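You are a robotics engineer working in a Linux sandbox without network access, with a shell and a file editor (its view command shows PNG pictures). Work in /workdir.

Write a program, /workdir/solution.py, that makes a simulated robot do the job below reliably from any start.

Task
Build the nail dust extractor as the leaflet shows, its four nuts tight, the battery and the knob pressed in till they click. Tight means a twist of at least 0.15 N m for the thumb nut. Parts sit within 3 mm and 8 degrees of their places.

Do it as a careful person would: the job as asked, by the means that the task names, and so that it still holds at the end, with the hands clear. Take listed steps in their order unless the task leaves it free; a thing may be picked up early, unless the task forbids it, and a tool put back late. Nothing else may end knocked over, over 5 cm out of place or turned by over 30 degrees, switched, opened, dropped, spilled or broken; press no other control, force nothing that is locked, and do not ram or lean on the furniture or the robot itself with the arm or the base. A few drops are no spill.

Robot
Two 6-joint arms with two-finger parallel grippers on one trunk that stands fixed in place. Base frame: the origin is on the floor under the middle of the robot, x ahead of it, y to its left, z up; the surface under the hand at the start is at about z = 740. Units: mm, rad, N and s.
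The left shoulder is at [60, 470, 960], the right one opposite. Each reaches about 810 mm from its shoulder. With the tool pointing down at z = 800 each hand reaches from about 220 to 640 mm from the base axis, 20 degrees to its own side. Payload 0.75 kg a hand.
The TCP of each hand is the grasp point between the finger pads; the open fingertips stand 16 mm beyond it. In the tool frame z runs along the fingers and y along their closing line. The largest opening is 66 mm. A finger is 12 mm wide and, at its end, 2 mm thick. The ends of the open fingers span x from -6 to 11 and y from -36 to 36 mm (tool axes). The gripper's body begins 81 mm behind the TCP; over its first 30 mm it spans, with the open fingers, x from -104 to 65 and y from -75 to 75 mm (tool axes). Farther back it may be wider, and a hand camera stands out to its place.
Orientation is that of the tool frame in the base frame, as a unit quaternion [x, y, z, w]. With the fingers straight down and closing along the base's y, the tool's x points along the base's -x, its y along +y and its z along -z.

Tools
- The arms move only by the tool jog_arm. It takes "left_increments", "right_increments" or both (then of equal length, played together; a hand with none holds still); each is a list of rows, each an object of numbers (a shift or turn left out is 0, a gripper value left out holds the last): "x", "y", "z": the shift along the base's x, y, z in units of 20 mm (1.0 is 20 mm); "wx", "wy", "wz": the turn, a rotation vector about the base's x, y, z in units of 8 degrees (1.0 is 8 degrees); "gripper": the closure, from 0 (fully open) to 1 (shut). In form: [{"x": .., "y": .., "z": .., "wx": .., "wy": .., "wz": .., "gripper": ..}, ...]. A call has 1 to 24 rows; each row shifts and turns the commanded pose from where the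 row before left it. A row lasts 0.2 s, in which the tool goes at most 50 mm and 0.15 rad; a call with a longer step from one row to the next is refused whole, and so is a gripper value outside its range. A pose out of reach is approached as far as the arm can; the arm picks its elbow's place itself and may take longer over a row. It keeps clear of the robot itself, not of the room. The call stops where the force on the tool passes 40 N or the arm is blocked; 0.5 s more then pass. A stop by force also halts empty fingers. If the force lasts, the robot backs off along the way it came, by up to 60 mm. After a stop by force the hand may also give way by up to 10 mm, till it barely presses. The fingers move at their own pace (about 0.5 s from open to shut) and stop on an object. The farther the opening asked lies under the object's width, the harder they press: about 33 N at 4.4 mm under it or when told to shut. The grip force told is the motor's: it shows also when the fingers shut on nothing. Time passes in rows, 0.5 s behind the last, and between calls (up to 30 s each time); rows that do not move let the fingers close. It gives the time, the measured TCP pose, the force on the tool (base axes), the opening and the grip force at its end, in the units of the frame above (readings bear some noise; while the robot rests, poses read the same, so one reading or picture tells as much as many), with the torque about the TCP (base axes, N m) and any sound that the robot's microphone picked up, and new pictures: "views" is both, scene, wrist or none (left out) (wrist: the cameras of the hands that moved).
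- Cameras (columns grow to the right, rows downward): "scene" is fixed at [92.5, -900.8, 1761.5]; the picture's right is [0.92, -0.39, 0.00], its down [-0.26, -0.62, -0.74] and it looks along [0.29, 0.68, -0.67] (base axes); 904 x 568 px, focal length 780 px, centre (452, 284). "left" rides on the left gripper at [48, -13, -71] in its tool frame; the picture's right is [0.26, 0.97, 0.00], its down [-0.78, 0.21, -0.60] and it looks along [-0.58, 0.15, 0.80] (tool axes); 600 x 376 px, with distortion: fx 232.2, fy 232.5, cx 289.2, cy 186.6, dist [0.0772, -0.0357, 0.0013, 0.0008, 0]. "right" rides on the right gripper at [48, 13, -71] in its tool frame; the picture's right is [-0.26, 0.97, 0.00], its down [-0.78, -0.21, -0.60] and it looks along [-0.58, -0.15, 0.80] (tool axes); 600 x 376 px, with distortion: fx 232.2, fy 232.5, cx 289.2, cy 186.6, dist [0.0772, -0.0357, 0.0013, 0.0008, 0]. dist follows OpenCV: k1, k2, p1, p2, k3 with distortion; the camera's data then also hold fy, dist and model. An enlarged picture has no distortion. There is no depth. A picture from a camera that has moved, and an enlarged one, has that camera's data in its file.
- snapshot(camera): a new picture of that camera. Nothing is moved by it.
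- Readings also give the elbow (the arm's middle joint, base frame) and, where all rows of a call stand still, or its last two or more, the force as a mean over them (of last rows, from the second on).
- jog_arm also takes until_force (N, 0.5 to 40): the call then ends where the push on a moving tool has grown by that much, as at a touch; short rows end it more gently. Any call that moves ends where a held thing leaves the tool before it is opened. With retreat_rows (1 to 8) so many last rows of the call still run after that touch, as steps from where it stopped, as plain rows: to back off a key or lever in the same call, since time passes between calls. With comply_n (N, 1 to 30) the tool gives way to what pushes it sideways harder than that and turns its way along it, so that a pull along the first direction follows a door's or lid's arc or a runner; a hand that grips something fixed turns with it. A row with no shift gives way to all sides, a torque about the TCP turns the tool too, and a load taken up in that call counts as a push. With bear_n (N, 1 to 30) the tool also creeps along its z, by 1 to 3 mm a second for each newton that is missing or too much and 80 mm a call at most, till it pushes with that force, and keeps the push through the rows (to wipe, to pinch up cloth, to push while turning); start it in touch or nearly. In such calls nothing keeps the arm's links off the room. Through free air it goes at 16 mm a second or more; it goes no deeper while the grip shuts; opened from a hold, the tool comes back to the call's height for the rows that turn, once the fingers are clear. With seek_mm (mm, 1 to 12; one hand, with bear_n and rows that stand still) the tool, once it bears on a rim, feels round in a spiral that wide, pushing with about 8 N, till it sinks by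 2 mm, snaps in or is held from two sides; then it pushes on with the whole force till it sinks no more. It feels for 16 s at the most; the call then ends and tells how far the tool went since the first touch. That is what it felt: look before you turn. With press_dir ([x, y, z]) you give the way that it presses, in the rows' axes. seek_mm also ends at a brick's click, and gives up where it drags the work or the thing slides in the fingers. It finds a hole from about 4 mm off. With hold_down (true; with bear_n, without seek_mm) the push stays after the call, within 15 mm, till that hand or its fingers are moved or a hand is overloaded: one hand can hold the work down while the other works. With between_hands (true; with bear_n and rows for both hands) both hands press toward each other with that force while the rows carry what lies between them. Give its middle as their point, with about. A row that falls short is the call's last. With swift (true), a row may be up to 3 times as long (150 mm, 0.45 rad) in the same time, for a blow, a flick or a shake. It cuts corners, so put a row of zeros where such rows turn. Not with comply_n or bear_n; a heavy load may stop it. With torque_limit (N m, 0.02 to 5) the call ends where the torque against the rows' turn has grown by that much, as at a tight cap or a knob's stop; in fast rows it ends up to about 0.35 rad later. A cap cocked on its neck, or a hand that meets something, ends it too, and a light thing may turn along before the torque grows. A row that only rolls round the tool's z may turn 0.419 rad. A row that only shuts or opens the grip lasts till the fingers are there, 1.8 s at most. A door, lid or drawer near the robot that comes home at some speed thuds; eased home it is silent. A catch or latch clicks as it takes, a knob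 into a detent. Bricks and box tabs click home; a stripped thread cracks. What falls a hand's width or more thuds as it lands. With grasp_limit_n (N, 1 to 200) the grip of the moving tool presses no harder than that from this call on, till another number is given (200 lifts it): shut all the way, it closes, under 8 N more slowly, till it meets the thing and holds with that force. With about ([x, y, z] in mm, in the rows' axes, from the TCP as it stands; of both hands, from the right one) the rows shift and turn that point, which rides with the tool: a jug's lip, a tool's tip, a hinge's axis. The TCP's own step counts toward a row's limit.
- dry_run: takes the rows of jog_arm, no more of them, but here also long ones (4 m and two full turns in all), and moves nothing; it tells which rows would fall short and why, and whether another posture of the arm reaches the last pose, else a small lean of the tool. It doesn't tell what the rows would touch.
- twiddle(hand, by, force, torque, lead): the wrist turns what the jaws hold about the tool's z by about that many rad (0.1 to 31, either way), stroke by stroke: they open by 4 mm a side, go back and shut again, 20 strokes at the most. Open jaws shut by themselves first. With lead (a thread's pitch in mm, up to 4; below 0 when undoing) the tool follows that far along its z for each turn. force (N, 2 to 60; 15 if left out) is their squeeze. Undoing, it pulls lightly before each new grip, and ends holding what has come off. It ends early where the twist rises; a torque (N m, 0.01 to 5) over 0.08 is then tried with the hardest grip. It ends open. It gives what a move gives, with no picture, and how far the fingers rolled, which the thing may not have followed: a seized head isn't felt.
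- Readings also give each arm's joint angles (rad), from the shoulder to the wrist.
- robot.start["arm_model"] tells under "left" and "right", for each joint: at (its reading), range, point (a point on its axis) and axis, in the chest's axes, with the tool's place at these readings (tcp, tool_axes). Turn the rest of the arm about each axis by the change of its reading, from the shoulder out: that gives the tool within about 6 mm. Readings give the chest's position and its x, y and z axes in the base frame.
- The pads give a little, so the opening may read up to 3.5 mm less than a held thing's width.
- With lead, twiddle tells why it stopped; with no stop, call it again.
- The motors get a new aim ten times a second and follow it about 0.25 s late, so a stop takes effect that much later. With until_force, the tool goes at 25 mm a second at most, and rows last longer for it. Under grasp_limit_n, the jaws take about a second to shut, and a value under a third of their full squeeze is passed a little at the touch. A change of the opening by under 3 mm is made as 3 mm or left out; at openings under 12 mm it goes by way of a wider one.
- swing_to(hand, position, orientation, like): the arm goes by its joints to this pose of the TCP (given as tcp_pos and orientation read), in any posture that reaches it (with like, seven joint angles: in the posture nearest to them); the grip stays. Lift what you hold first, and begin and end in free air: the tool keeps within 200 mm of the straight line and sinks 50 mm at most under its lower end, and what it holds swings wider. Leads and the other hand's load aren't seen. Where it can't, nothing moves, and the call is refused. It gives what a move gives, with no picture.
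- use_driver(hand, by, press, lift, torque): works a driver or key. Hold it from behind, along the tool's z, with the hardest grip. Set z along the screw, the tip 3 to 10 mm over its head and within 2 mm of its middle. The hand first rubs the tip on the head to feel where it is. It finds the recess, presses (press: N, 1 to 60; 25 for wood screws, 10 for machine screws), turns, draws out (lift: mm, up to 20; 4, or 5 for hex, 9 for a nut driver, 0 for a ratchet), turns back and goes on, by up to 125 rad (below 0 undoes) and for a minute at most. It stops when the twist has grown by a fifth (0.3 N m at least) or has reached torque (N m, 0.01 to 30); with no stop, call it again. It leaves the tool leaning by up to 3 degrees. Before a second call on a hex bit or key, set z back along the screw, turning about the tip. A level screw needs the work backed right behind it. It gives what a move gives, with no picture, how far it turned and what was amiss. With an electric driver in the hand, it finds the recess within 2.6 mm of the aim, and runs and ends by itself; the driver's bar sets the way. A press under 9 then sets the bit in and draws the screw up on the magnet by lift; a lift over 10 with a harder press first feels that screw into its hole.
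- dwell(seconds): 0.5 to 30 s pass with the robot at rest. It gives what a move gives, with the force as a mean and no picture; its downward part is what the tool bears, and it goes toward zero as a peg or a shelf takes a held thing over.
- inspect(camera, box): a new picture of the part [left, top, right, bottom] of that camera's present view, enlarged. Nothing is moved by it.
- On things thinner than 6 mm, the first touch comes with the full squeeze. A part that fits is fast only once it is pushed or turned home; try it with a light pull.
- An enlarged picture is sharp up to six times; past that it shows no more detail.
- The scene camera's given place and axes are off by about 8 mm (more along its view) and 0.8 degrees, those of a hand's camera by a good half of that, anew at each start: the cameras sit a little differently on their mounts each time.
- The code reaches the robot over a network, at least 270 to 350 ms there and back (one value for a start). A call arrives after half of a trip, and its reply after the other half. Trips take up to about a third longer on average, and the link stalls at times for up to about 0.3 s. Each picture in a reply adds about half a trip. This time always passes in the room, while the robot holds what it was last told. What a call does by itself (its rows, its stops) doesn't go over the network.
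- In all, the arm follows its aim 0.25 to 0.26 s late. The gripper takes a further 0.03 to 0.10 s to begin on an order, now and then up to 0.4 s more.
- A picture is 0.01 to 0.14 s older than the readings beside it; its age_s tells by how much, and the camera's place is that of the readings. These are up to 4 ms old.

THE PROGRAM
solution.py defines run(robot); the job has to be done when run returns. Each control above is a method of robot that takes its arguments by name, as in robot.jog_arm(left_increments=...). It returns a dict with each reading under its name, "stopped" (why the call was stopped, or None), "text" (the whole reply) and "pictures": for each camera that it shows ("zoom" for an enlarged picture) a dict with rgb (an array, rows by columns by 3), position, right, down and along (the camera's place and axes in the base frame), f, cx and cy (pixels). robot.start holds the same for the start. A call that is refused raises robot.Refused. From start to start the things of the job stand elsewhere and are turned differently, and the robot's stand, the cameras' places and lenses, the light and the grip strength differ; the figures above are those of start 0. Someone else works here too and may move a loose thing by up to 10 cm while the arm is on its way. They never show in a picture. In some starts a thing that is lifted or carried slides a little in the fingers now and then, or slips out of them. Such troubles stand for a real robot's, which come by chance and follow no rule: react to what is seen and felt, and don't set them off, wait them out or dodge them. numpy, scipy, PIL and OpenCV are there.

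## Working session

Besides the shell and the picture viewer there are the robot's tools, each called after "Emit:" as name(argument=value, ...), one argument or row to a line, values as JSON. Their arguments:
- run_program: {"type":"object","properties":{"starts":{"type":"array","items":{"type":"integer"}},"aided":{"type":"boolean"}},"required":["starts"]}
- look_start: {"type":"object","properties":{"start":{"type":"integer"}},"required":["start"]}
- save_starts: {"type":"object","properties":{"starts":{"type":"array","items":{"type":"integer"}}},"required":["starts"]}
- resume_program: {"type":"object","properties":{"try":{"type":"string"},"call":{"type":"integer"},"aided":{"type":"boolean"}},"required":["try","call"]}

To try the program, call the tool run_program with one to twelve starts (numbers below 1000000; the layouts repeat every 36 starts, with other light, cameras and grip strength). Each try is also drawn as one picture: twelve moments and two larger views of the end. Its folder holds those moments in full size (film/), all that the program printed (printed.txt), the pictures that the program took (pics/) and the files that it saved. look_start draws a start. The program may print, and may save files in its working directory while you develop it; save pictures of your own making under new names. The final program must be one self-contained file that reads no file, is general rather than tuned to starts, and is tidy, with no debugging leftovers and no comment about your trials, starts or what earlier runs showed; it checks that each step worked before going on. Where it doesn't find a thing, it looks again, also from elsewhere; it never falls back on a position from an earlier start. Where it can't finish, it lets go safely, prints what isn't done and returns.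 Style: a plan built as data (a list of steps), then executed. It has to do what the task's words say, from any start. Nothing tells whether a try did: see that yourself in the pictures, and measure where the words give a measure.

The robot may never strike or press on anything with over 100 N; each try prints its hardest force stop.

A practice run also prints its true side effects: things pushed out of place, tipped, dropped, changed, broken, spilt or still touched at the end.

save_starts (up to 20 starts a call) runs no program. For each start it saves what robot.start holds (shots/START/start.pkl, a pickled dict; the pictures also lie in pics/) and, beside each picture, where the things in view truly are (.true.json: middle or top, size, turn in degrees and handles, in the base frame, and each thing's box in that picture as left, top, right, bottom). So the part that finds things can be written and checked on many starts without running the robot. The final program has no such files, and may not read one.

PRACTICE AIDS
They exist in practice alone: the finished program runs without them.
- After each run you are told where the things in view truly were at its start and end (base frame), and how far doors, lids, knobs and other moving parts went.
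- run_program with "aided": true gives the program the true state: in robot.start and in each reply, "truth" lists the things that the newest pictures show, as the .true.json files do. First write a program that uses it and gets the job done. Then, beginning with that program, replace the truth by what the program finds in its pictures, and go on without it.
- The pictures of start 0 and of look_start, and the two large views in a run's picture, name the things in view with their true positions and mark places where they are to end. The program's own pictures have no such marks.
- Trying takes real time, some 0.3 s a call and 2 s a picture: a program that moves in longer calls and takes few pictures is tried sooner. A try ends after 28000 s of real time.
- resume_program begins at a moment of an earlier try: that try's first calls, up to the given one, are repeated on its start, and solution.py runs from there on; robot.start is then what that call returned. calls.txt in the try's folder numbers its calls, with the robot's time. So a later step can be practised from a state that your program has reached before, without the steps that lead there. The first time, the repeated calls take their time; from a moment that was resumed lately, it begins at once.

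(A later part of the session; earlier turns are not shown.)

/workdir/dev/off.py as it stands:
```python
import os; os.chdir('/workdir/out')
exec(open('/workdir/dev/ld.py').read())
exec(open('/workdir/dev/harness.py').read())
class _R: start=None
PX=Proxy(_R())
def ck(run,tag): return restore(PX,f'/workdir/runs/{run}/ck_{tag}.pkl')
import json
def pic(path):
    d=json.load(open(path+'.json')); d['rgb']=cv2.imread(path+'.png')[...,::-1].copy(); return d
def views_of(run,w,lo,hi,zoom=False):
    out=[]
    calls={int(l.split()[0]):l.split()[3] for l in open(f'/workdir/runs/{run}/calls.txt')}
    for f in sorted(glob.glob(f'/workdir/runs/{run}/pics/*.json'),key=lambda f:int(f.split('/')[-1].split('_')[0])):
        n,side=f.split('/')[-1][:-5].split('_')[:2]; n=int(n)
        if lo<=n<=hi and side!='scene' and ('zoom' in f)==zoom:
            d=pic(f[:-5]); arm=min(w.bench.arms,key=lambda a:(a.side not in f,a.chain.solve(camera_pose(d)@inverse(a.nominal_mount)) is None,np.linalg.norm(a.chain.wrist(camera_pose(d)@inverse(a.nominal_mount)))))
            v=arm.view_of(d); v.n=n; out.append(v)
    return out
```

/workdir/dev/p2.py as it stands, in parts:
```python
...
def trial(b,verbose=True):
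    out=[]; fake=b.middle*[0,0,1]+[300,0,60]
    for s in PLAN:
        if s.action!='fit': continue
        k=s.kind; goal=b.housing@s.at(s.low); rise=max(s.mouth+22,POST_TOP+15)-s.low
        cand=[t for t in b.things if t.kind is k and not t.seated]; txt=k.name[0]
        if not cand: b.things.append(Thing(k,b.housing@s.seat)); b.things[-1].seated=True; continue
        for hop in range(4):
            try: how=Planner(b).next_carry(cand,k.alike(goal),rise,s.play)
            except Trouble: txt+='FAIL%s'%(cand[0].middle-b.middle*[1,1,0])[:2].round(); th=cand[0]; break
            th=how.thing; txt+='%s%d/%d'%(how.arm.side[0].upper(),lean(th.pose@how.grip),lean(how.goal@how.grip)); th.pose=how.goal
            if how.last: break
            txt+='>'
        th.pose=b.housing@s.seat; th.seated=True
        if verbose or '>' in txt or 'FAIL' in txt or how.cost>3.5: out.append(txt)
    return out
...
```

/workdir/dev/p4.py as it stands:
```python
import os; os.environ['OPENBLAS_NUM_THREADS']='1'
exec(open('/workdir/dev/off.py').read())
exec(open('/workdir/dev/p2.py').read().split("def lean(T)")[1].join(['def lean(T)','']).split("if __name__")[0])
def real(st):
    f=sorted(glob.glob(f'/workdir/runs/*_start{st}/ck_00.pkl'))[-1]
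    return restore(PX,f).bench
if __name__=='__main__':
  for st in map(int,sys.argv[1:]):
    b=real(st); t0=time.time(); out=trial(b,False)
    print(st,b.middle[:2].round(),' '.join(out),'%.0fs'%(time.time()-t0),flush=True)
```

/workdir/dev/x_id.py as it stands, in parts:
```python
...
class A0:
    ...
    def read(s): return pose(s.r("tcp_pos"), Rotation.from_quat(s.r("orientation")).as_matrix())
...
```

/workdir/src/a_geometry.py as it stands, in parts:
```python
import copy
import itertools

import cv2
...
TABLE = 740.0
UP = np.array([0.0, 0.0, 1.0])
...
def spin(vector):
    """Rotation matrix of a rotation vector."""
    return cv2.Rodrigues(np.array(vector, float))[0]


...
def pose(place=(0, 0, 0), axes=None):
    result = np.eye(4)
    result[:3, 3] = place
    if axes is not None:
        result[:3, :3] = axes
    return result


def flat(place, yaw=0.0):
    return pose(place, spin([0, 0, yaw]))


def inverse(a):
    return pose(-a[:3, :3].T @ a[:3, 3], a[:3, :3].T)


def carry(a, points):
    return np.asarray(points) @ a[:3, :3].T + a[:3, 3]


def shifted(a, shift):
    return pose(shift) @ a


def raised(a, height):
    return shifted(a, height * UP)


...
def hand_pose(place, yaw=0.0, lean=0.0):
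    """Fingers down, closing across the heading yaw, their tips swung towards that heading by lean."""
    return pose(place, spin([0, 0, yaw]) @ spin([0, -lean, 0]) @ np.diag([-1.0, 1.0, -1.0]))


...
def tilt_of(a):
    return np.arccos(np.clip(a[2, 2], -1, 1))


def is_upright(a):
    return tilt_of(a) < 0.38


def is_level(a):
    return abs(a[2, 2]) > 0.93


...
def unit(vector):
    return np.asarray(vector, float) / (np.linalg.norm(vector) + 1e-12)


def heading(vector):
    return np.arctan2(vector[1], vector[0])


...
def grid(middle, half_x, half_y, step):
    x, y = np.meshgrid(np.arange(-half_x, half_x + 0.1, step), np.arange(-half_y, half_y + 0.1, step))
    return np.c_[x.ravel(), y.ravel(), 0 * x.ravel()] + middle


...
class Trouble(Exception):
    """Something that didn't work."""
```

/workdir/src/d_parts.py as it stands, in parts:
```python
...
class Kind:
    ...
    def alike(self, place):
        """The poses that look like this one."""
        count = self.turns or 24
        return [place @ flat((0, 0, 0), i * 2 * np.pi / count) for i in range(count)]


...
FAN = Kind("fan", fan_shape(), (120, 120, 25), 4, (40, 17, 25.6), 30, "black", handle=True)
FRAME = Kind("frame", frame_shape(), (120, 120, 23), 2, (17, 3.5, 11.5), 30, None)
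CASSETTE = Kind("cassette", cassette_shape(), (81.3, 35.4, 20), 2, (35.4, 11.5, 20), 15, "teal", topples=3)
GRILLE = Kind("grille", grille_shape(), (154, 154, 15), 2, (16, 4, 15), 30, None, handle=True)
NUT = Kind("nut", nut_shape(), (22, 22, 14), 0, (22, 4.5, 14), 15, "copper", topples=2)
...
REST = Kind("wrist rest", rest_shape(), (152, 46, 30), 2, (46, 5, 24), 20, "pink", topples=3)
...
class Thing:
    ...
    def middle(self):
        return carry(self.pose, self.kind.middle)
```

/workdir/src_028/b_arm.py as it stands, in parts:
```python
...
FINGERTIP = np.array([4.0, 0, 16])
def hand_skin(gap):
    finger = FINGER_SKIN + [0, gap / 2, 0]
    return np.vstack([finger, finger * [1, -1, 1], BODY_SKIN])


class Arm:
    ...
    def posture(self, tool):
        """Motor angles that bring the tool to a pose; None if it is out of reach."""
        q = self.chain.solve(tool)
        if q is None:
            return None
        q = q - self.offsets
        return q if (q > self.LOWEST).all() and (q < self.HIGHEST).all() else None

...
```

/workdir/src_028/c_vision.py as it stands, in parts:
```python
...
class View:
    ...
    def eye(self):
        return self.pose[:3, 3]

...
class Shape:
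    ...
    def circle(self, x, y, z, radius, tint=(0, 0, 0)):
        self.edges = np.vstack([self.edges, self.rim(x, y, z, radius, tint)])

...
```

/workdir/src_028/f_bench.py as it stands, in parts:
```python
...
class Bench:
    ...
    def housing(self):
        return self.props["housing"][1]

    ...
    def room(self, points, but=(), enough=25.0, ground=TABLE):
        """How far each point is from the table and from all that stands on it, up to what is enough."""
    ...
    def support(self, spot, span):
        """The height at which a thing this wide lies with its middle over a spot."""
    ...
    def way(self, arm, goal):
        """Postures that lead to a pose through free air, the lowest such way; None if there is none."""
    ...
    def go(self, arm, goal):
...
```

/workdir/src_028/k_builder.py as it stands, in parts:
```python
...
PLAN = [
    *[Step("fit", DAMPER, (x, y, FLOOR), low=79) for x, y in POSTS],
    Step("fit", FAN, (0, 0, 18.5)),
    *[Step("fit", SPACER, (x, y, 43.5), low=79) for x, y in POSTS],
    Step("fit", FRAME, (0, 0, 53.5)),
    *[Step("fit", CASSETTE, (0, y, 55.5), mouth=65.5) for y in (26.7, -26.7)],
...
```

View /workdir/out/m.png

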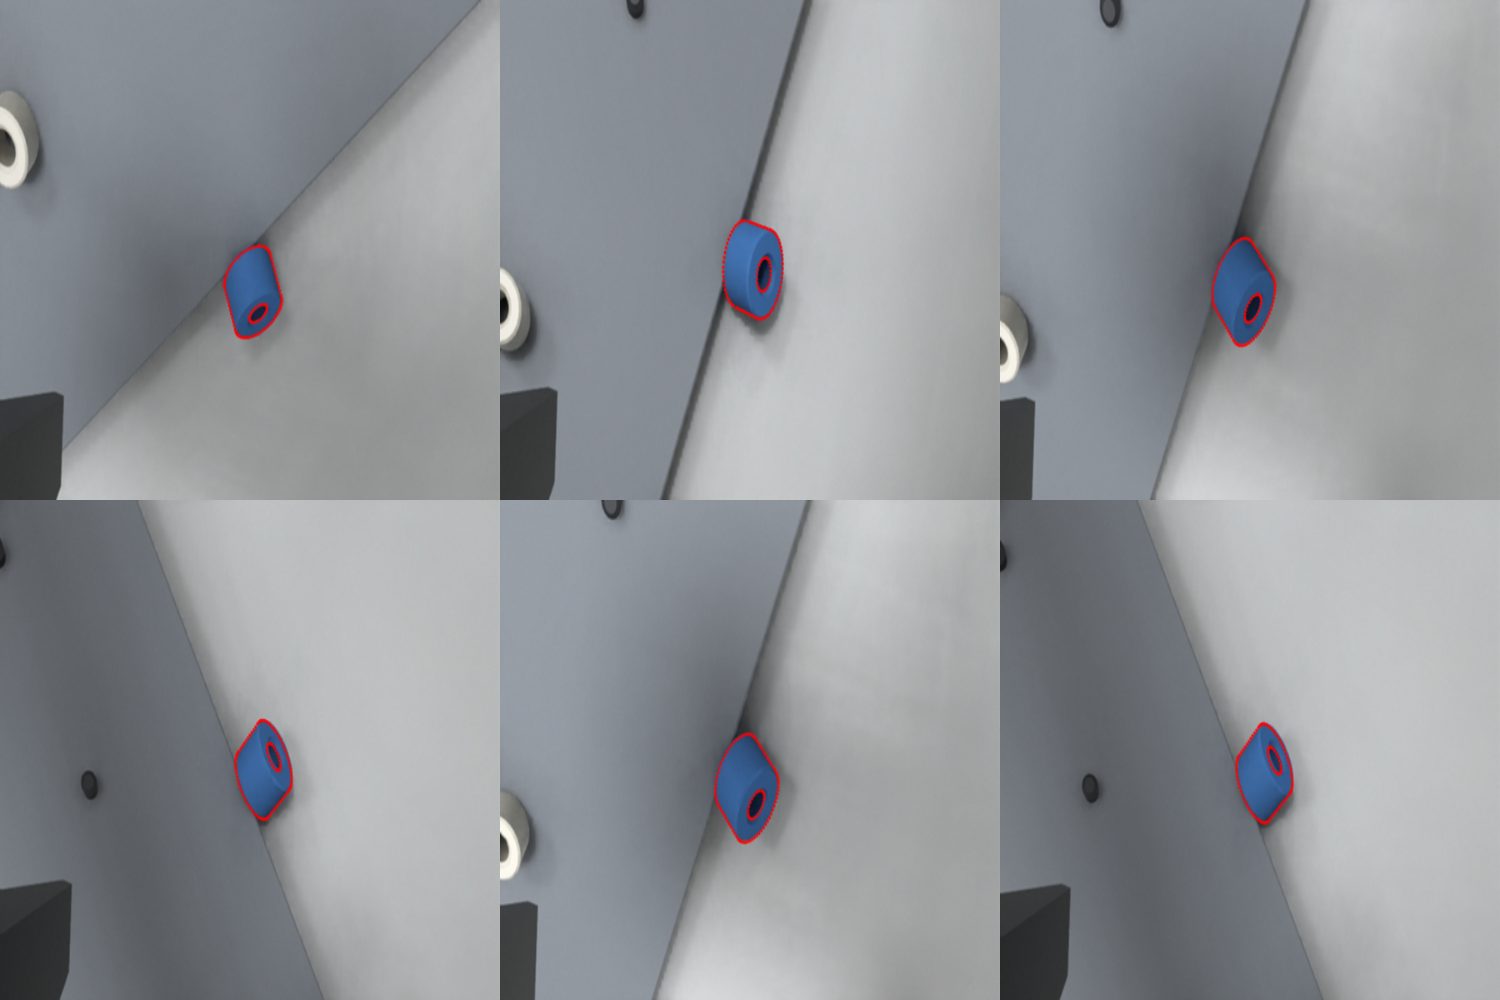

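```bash
cd /workdir && cat > src/i_planner.py <<'E'


# ---------------------------------------------------------------- grips

LEANS = np.radians(np.arange(-40, 51, 5))
TURN_STEP = 0.13


def pinch(turn, middle, tip):
    """The tool pose, turned so, in which the pads cross the upright through the origin at one height, with their tips at another."""
    return shifted(turn, middle * UP - carry(turn, FINGERTIP + UP * (middle - tip) / turn[2, 2]))


def upright_grip(kind, turn, gap=0.0):
    tip = kind.lowest + 5 * abs(turn[2, 0]) + gap / 2 * abs(turn[2, 1])
    return pinch(turn, max(tip + 1.5, (kind.lowest + kind.highest) / 2), tip)


def low_grip(height, depth, turn, gap=0.0):
    """The tips reach so deep below the middle of something this high, as far as the table lets them."""
    tip = max(height / 2 + depth * turn[2, 2], 1.2 + 5 * abs(turn[2, 0]) + gap / 2 * abs(turn[2, 1]))
    return pinch(turn, max(tip + 1, height / 2), tip)


def square_grips(kind, extent, sides, upright):
    """Grips that hold a part as it lies: tool pose, width held, room needed between the fingers, and cost."""
    for (yaw, width, length), lean in itertools.product(sides, LEANS):
        turn = hand_pose((0, 0, 0), yaw, lean)
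        for grip, cost in [(upright_grip(kind, turn), 0)] if upright else [(low_grip(extent[2], 3.5, turn), 0),
                                                                           (low_grip(extent[2], 1, turn), 0.6)]:
            for offset in (0, 22, -22, 44, -44):
                if not offset or abs(offset) < length / 2 - 17:
                    yield shifted(grip, carry(flat((0, 0, 0), yaw), [offset, 0, 0])), width, width, cost + abs(offset) / 45


def skew_grips(kind, extent, sides):
    """Grips that meet a block askew. They reach farther, but are good only for bringing it nearer."""
    for (yaw, width, length), lean, skew, roll in itertools.product(sides, LEANS[::2], np.arange(-3, 4) * 0.17, np.arange(-3, 4) * 0.12):
        span = (width / np.cos(skew) + (14 + 18 * abs(np.tan(lean))) * abs(np.tan(skew))) / np.cos(roll)
        grip = low_grip(extent[2], 5, hand_pose((0, 0, 0), yaw + skew, lean) @ pose(axes=spin([roll, 0, 0])), span + 7)
        if (skew or roll) and span < 59 and carry(grip, FINGERTIP)[2] + width / 2 * abs(grip[2, 1]) < extent[2] - 4:
            for offset in (0, 20 - length / 2, length / 2 - 20):
                yield (shifted(grip, carry(flat((0, 0, 0), yaw), [offset, 0, 0])), width, span,
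                       1 + 3 * abs(skew) + 5 * abs(roll) + abs(offset) / 60)


@functools.lru_cache(64)
def grips_for(kind, extent, upright, skew):
    if kind.handle and upright:
        sides = [(yaw, kind.width, 0) for yaw in np.arange(24) * np.pi / 12]
    elif upright:
        sides = [(yaw, kind.width, min(extent[0], 83 if kind is FRAME else 200)) for yaw in (0, np.pi)]
    else:
        sides = [(i * np.pi / 2, extent[1 - i % 2], extent[i % 2]) for i in range(4)
                 if extent[1 - i % 2] < 50 and (kind.turns or i % 2 == 0)]
    rows = list(square_grips(kind, extent, sides, upright))
    if skew and kind.turns and max(extent[1:]) < 50:
        rows += skew_grips(kind, extent, sides)
    return [np.array(column) for column in zip(*rows)] or [np.zeros((0, 4, 4)), *np.zeros((3, 0))]


class Grips:
    """The tool poses in a part's frame by which it can be taken as it lies."""

    def __init__(self, kind, place, skew=False):
        axis = np.abs(place[2, :3]).argmax()
        up, along = np.eye(3)[axis] * np.sign(place[2, axis]), np.eye(3)[2 if axis == 0 else 0]
        if not kind.turns and not is_level(place):
            up, along = place[2, :3], unit(UP - place[2, 2] * place[2, :3])
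        axes = np.column_stack([along, np.cross(up, along), up])
        extent = tuple(round(kind.extent(direction), 1) for direction in axes.T)
        poses, self.widths, self.spans, self.costs = grips_for(kind, extent, bool(up[2] > 0.99), skew)
        self.poses = pose(kind.middle - up * extent[2] / 2, axes) @ poses

    def only(self, chosen):
        grips = copy.copy(self)
        grips.__dict__ = {name: values[chosen] for name, values in vars(self).items()}
        return grips


def stances_near(kind, place):
    """The stances that one carry can give a part that lies so, and that don't take it farther from upright.

    Each comes with the poses, in the part's frame there, from which it falls into that stance when it is let go.
    """
    tilt = tilt_of(place)
    for stance in kind.stances:
        if tilt - 2.2 < tilt_of(stance) < min(tilt + 0.7, 2.2):
            releases = [np.eye(4)] if abs(tilt_of(stance) - tilt) < 0.38 else [inverse(stance) @ raised(stance, 2)]
            if kind.leanings and is_upright(stance) and not is_upright(place):
                releases = [raised(kind.leanings[0], 1.5)]
                releases += [releases[0] @ pose(2 * kind.middle, spin([0, np.pi, 0]))] * kind.reversible
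            yield stance, releases


def strain(arm, tools, rise):
    """How awkward each of these tool poses is for an arm; infinite where it plainly can't take them."""
    wrists = tools[..., :3, 3] - arm.chain.LINKS[5, 2] * tools[..., :3, 2] - arm.chain.shoulder
    stretch = np.maximum(np.linalg.norm(wrists, axis=-1), np.linalg.norm(wrists + rise * UP, axis=-1))
    lean = np.arccos(np.clip(-tools[..., 2, 2], -1, 1))
    outwards = -(tools[..., :2, 0] * wrists[..., :2]).sum(-1) / np.linalg.norm(wrists[..., :2], axis=-1)
    cost = 2.5 * lean ** 2 + 0.8 * lean + 0.25 * (1 - outwards) + (np.maximum(stretch - 560, 0) / 45) ** 2
    return np.where((stretch < 600) & (lean < 0.92) & (np.abs(tools[..., 2, 1]) < 0.4), cost, np.inf)


def cheapest(costs):
    """The indices of the finite costs, the lowest first."""
    return zip(*np.unravel_index(np.argsort(costs, axis=None)[:np.isfinite(costs).sum()], costs.shape))


class Carry:
    """One way to take a part somewhere. If that isn't its last carry, stop is the pose that it comes to rest in."""

    def __init__(self, thing, arm, grips, index, opening, goal, cost):
        self.thing, self.arm, self.opening, self.goal, self.cost = thing, arm, opening, goal, cost
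        self.grip, self.width, self.span = grips.poses[index], grips.widths[index], grips.spans[index]
        self.stop = None


class Planner:
    """Chooses arms, grips, and places to put a part down on its way."""
    REGRIP = 1.5

    def __init__(self, bench, shunned=()):
        """shunned: tool poses at which a grip has failed."""
        self.bench, self.shunned = bench, shunned
        self.known = {}

    def fits(self, arm, tool, gap, rise, but):
        """Whether the hand can come straight down to a pose from so far above it."""
        key = (arm.side, gap, rise, (tool.round(2) + 0.0).tobytes())
        if key not in self.known:
            self.known[key] = all(arm.posture(raised(tool, height)) is not None for height in (0, rise, -12))
            if self.known[key]:
                skin = hand_skin(gap)
                points, need = carry(tool, skin), np.clip(0.07 * (16 - skin[:, 2]) - 3, -3, 8)
                self.known[key] = (points[:, 2] - TABLE > need + 8 * (skin[:, 2] < -20)).all() and all(
                    (self.bench.room(points + height * UP, but, 12, -100) > np.maximum(need + 2, 1.0)).all()
                    for height in (0, 8, 20, 40))
        return self.known[key]

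    def opening(self, arm, tool, span, thing):
        """How far the fingers can be opened to come down on a part; None if they have no room."""
        gaps = (min(span + more, 66) for more in (13, 7))
        return next((gap for gap in gaps if self.fits(arm, tool, gap, 40, [thing])), None)

    def take_costs(self, grips, place):
        """For each arm, the cost of taking a part that lies so by each grip."""
        tools = place @ grips.poses
        costs = np.array([0.6 * strain(arm, tools, 40) + 0.1 * (arm in self.bench.away) for arm in self.bench.arms]) + grips.costs
        for tool in self.shunned:
            costs += 1.5 * (np.linalg.norm(tools[:, :3, 3] - tool[:3, 3], axis=1) < 30) * (tools[:, :3, 1] @ tool[:3, 1]) ** 4
        return costs

    def lying(self, thing):
        """A part's pose, but no lower than what it lies on."""
        foot = thing.middle[2] - thing.kind.extent(thing.pose[2, :3]) / 2
        return raised(thing.pose, np.clip(self.bench.support(thing.middle, 0) - foot, 0, 4) * is_level(thing.pose))

    def takes(self, thing, grips, count):
        """The cost for each arm of the easiest grips for which there is room; the others cost infinitely much."""
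        place = self.lying(thing)
        costs = self.take_costs(grips, place)
        usable = (index for index in cheapest(costs)
                  if self.opening(self.bench.arms[index[0]], place @ grips.poses[index[1]], grips.spans[index[1]], thing))
        kept = np.full(costs.shape, np.inf)
        for index in itertools.islice(usable, count):
            kept[index] = costs[index]
        return kept

    def direct(self, thing, place, grips, goals, rise, play):
        """The easiest carry from a place to one of the goals, where the fingers open by play; None if there is none."""
        puts = np.array(goals)[:, None] @ grips.poses
        costs = self.take_costs(grips, place)[:, None] + [strain(arm, puts, rise) for arm in self.bench.arms]
        for a, goal, grip in cheapest(costs):
            arm = self.bench.arms[a]
            opening = self.opening(arm, place @ grips.poses[grip], grips.spans[grip], thing)
            if opening and self.fits(arm, puts[goal, grip], grips.spans[grip] + play, rise, [thing]):
                return Carry(thing, arm, grips, grip, opening, goals[goal], costs[a, goal, grip])
        return None

    def resting_places(self, thing, stance):
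        """For each free spot, the poses in which a part can lie there in this stance."""
        bench, half = self.bench, np.abs(stance[:3, :3]) @ thing.kind.size / 2
        floor = grid([*bench.middle[:2], TABLE], 320, 480, 4)
        free = [(bench.room(floor + level * UP, [thing], 8) > 5.5) & (floor[:, 0] > bench.middle[0] - 180) for level in (6, 14, 22, 30)]
        outline = np.array(list(itertools.product(*(np.linspace(-h, h, int(h / 3) + 2) for h in np.maximum(half[:2], 14)), [0])))
        turns = np.array([flat((0, 0, 0), yaw) for yaw in np.arange(24) * np.pi / 12])
        outlines = outline @ turns[:, :3, :3].transpose(0, 2, 1) - floor[0]
        for spot in grid([*bench.middle[:2], 0], 175, 350, 25):
            spot[2] = bench.support(spot, 2 * half[:2].min())
            level, cells = int(spot[2] - TABLE) // 8, np.rint((outlines + spot) / 4).astype(int) @ [1, 161, 0]
            clear = (free[level][cells] & free[level + 1][cells]).all(1)
            if clear.any():
                yield pose(spot) @ turns[clear] @ stance

    def stops(self, thing, grips, takes, goals, rise, play):
        """Places to put a part down, each with a lower bound of its route's cost and the pose to let go in."""
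        arms, kind = self.bench.arms, thing.kind
        for stance, releases in stances_near(kind, thing.pose):
            onward, any_yaw = Grips(kind, stance), not kind.turns and is_upright(stance)
            puts = np.array(goals[:1] if any_yaw else goals)[:, None] @ onward.poses
            costs, ends = np.array([strain(arm, puts, rise) for arm in arms]), np.full((2, len(onward.poses)), np.inf)
            usable = ((a, goal, grip) for a, goal, grip in cheapest(costs)
                      if self.fits(arms[a], puts[goal, grip], onward.spans[grip] + play, rise, [thing]))
            for a, goal, grip in itertools.islice(usable, 40):
                ends[a, grip] = min(ends[a, grip], costs[a, goal, grip] + onward.costs[grip])
            tools, ends = onward.poses[np.isfinite(ends).any(0)], ends[:, np.isfinite(ends).any(0)]
            for places in self.resting_places(thing, stance) if ends.size else ():
                second = (np.array([0.6 * strain(arm, places[:, None] @ tools, 40) for arm in arms]) + ends[:, None]).min((0, 2))
                for release in releases:
                    first = np.array([strain(arm, (places @ release)[:, None] @ grips.poses, 40) for arm in arms]) + takes[:, None]
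                    costs = self.REGRIP + 0.6 * first.min((0, 2)) + (second.min() if any_yaw else second)
                    yield from ((costs[i], places[i], places[i] @ release) for i in np.argsort(costs)[:2])

    def route(self, thing, goals, rise, play):
        """The first carry of the easiest way to one of the goals, with at most one stop; None if there is none."""
        start = self.lying(thing)
        best = self.direct(thing, start, Grips(thing.kind, start), goals, rise, play)
        if best and best.cost < self.REGRIP + 0.8:
            return best
        grips = Grips(thing.kind, start, skew=True)
        takes = self.takes(thing, grips, 60)
        grips, takes = grips.only(np.isfinite(takes).any(0)), takes[:, np.isfinite(takes).any(0)]
        stops = sorted(self.stops(thing, grips, takes, goals, rise, play), key=lambda stop: stop[0]) if takes.size else []
        for bound, place, release in stops[:120]:
            if bound + 0.2 > (best.cost if best else 50):
                break
            first = self.direct(thing, start, grips, [release], 40, 6)
            second = first and self.direct(thing, place, Grips(thing.kind, place), goals, rise, play)
            if second and (not best or self.REGRIP + 0.6 * first.cost + second.cost < best.cost):
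                best, first.stop, first.cost = first, place, self.REGRIP + 0.6 * first.cost + second.cost
        return best

    def staging_places(self, thing):
        """Upright poses at some free spots that the hands get at easily."""
        def effort(places):
            return min(self.take_costs(Grips(thing.kind, place), place).min() for place in places[::6]) + abs(
                places[0, 1, 3] - self.bench.middle[1]) / 500
        return [place for places in sorted(self.resting_places(thing, np.eye(4)), key=effort)[:24:4] for place in places[::2]]

    def next_carry(self, things, goals, rise, play):
        """What to do first to get one of these like parts to one of the goals; None if there is nothing."""
        def cost_of(thing):
            how = self.direct(thing, self.lying(thing), Grips(thing.kind, thing.pose), goals, rise, play)
            return how.cost if how else np.inf
        for thing in sorted(things, key=cost_of):
            how = self.route(thing, goals, rise, play)
            if not how and not (is_upright(thing.pose) and self.takes(thing, Grips(thing.kind, thing.pose), 1).min() < 0.8):
                places = self.staging_places(thing)
                how = places and self.route(thing, places, 40, 6)
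                if how and how.stop is None:
                    how.stop = how.goal
            if how:
                return how
        return None

    def stroke(self, nut):
        """The arm that best turns a nut, and its grips on the nut along one clockwise stroke."""
        options, centre = [], pose(nut.pose[:3, 3])
        for arm, lean in itertools.product(self.bench.arms, LEANS[LEANS >= 0]):
            grips = [raised(upright_grip(NUT, hand_pose((0, 0, 0), heading(nut.middle - arm.chain.shoulder), lean)), 1.5)]
            while len(grips) < 24 and all(np.isfinite(strain(arm, centre @ grip, 12)) and self.fits(arm, centre @ grip, 36, 12, [nut])
                                          for grip in (grips[0], grips[-1])):
                grips = [flat((0, 0, 0), TURN_STEP) @ grips[0], *grips, flat((0, 0, 0), -TURN_STEP) @ grips[-1]]
            options.append((len(grips) * TURN_STEP - 2.5 * lean, arm, grips[1:-1]))
        _, arm, grips = max(options, key=lambda option: option[0])
        if len(grips) < 5:
            raise Trouble("no hand can turn the nut")
        return arm, grips

    def fingertips_at(self, point, yaws, travel, but):
        """The arm that best brings its shut fingertips to a point and moves them on from there, and its pose."""
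        tools = np.array([hand_pose((0, 0, 0), yaw, lean) for yaw, lean in itertools.product(yaws, LEANS[LEANS >= 0])])
        tools = np.array([shifted(tool, point - carry(tool, FINGERTIP + [4 * (tool[2, 2] > -0.99), 0, 0])) for tool in tools])
        costs = np.array([strain(arm, tools, 30) + strain(arm, pose(travel) @ tools, 30) for arm in self.bench.arms])
        for a, i in cheapest(costs):
            arm = self.bench.arms[a]
            if self.fits(arm, tools[i], 0, 30, but) and self.fits(arm, shifted(tools[i], travel * UP), 0, 30, but):
                return arm, tools[i]
        raise Trouble("no fingertips get to %.0f, %.0f" % tuple(point[:2]))


def housing_shifts(bench, limit):
    """Small moves towards the robot for which the housing has room, the shortest first."""
    outline = grid([25, -26, 0], 108, 108, 4)
    outline = carry(bench.housing, outline[np.abs(outline - [25, -26, 0]).max(1) > 100])
    fitted = ["housing", *(thing for thing in bench.things if thing.seated)]
    directions = [carry(flat((0, 0, 0), angle), [-1, 0, 0]) for angle in np.radians([0, 20, -20, 40, -40])]
    for length in np.arange(4, limit, 4):
        directions = [direction for direction in directions if all(
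            bench.room(outline + length * direction + height * UP, fitted, 6, 0).min() > 3 for height in (5, 14))]
        yield from (length * direction for direction in directions)
E
python - <<'E'
def sub(f,a,b):
    s=open(f).read(); assert s.count(a)==1,(f,a,s.count(a)); open(f,'w').write(s.replace(a,b))
sub('/workdir/src/a_geometry.py',"import copy\n","import copy\nimport functools\n")
sub('/workdir/dev/p2.py',"""            try: how=Planner(b).next_carry(cand,k.alike(goal),rise,s.play)
            except Trouble: txt+=""","""            how=Planner(b).next_carry(cand,k.alike(goal),rise,s.play)
            if not how: txt+=""")
sub('/workdir/dev/p2.py',"""th.pose=how.goal
            if how.last: break""","""txt+='*'*int(how.span>how.width); th.pose=how.goal if how.stop is None else how.stop
            if how.stop is None: break""")
sub('/workdir/dev/p2.py',"        if s.action!='fit': continue\n","        if getattr(s,'action','fit')!='fit': continue\n")
E
sed -i 's/^exec(open(.\/workdir\/dev\/off.py.).read())$/&; cv2.setNumThreads(1)/' dev/p4.py
(python dev/p4.py 0 1 3 7 10 16 > out/a.txt 2>&1 &) ; python dev/p4.py 19 22 25 26 27 28; sleep 15; cat out/a.txt
```

```text
19 [512.  49.] cR20/20>L20/20 cR0/0>L25/25 wR6/0>L30/30 8s
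22 [466.  98.] cR42/42*>L10/10 cR15/15>L15/15 wR0/0>L10/10 10s
25 [491.   0.] dFAIL[156.  64.] cR17/17*>L10/10 wR12/0>L40/40 6s
26 [523.  12.] cR20/20>L20/20 wFAIL[-124. -351.] 5s
27 [478.  -4.] sFAIL[159.  92.] wR35/35 3s
28 [507. 151.] cR12/12*>L5/5 cR0/0>L5/5 gFAIL[  43. -223.] bR0/0>L20/20 wR0/0>L10/10 4s
0 [509. 161.] cFAIL[ 180. -442.] cFAIL[ -10. -402.] gL50/50>L0/0 bR0/0>L20/20 6s
1 [468.  -2.] dFAIL[151.  90.] wR34/35 5s
3 [460.  54.] dFAIL[172.  69.] cR20/20>L20/20 cR0/0>L20/20 wR0/0>L20/20 5s
7 [459.  -1.] dL5/1>L30/34>R0/0 nFAIL[147. -77.] wR30/30 8s
10 [502.  -0.] dL0/0>R20/20 fFAIL[  2. 499.] sL0/0>R5/5 sL5/5>R20/20 fL35/35 nR40/40 kR0/0>L20/20 bR0/0>L5/5 10s
16 [502.  42.] dFAIL[160.  70.] cR12/20>L10/10 nR0/0>L5/5 nR0/0>L0/0 wR0/0>L30/30 10s
```

```bash
cd /workdir && sed -i 's/takes = self.takes(thing, grips, 60)/takes = self.takes(thing, grips, 240)/; s/itertools.islice(usable, 40)/itertools.islice(usable, 100)/' src/i_planner.py && cat > dev/map.py <<'E'
def topmap(b,name,extra=()):
    im=np.full((620,1300,3),255,np.uint8); px=lambda p:np.c_[650+b.middle[1]-p[:,1],380+b.middle[0]-p[:,0]].astype(np.int32)
    for body,(shape,place) in {**b.props,**{t:(t.kind.shape,t.pose) for t in b.things}}.items():
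        if body=='walls': continue
        for s in shape.solids: cv2.polylines(im,[cv2.convexHull(px(carry(place,s.corners)))],True,(0,0,0) if isinstance(body,str) else (200,0,0))
        if not isinstance(body,str): cv2.putText(im,body.kind.name[:2],tuple(px(body.middle[None])[0].tolist()),0,.45,(0,0,255))
    for a in b.arms:
        for r in (600,700): cv2.circle(im,tuple(px(a.chain.shoulder[None])[0].tolist()),r,(0,170,0))
    for p in extra: cv2.circle(im,tuple(px(p[None])[0].tolist()),2,(255,0,255),-1)
    cv2.putText(im,name,(5,20),0,.7,(0,0,0)); return im
E
cat > dev/p6.py <<'E'
exec(open('/workdir/dev/p4.py').read().rsplit("if __name__",1)[0]); exec(open('/workdir/dev/map.py').read())
ims=[]
for st,k in ((0,CASSETTE),(28,GRILLE),(10,FAN),(26,REST)):
    b=real(st)
    for s in PLAN:
        if s.kind is k: break
        if getattr(s,'action','fit')=='fit':
            t=[t for t in b.things if t.kind is s.kind and not t.seated]
            if t: t[0].pose=b.housing@s.seat; t[0].seated=True
    th=[t for t in b.things if t.kind is k][0]
    ims.append(topmap(b,str(st),[p[0,:3,3] for p in Planner(b).resting_places(th,np.eye(4))]))
tile(ims,2,'/workdir/out/m.png')
E
python dev/p6.py & python dev/p4.py 0 28 10 26; wait
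```

```text
0 [509. 161.] cR20/24*>L25/25 cR0/0>L25/25 gL50/50>L0/0 bR0/0>L20/20 6s
28 [507. 151.] cR12/12*>L5/5 cR0/0>L5/5 gL50/50>L0/0 bR0/0>L20/20 wR0/0>L10/10 7s
10 [502.  -0.] dL0/0>R20/20 fFAIL[  2. 499.] sL0/0>R5/5 sL5/5>R20/20 fL35/35 nR40/40 kR0/0>L20/20 bR0/0>L5/5 16s
26 [523.  12.] cR20/20>L20/20 wFAIL[-124. -351.] 9s
```

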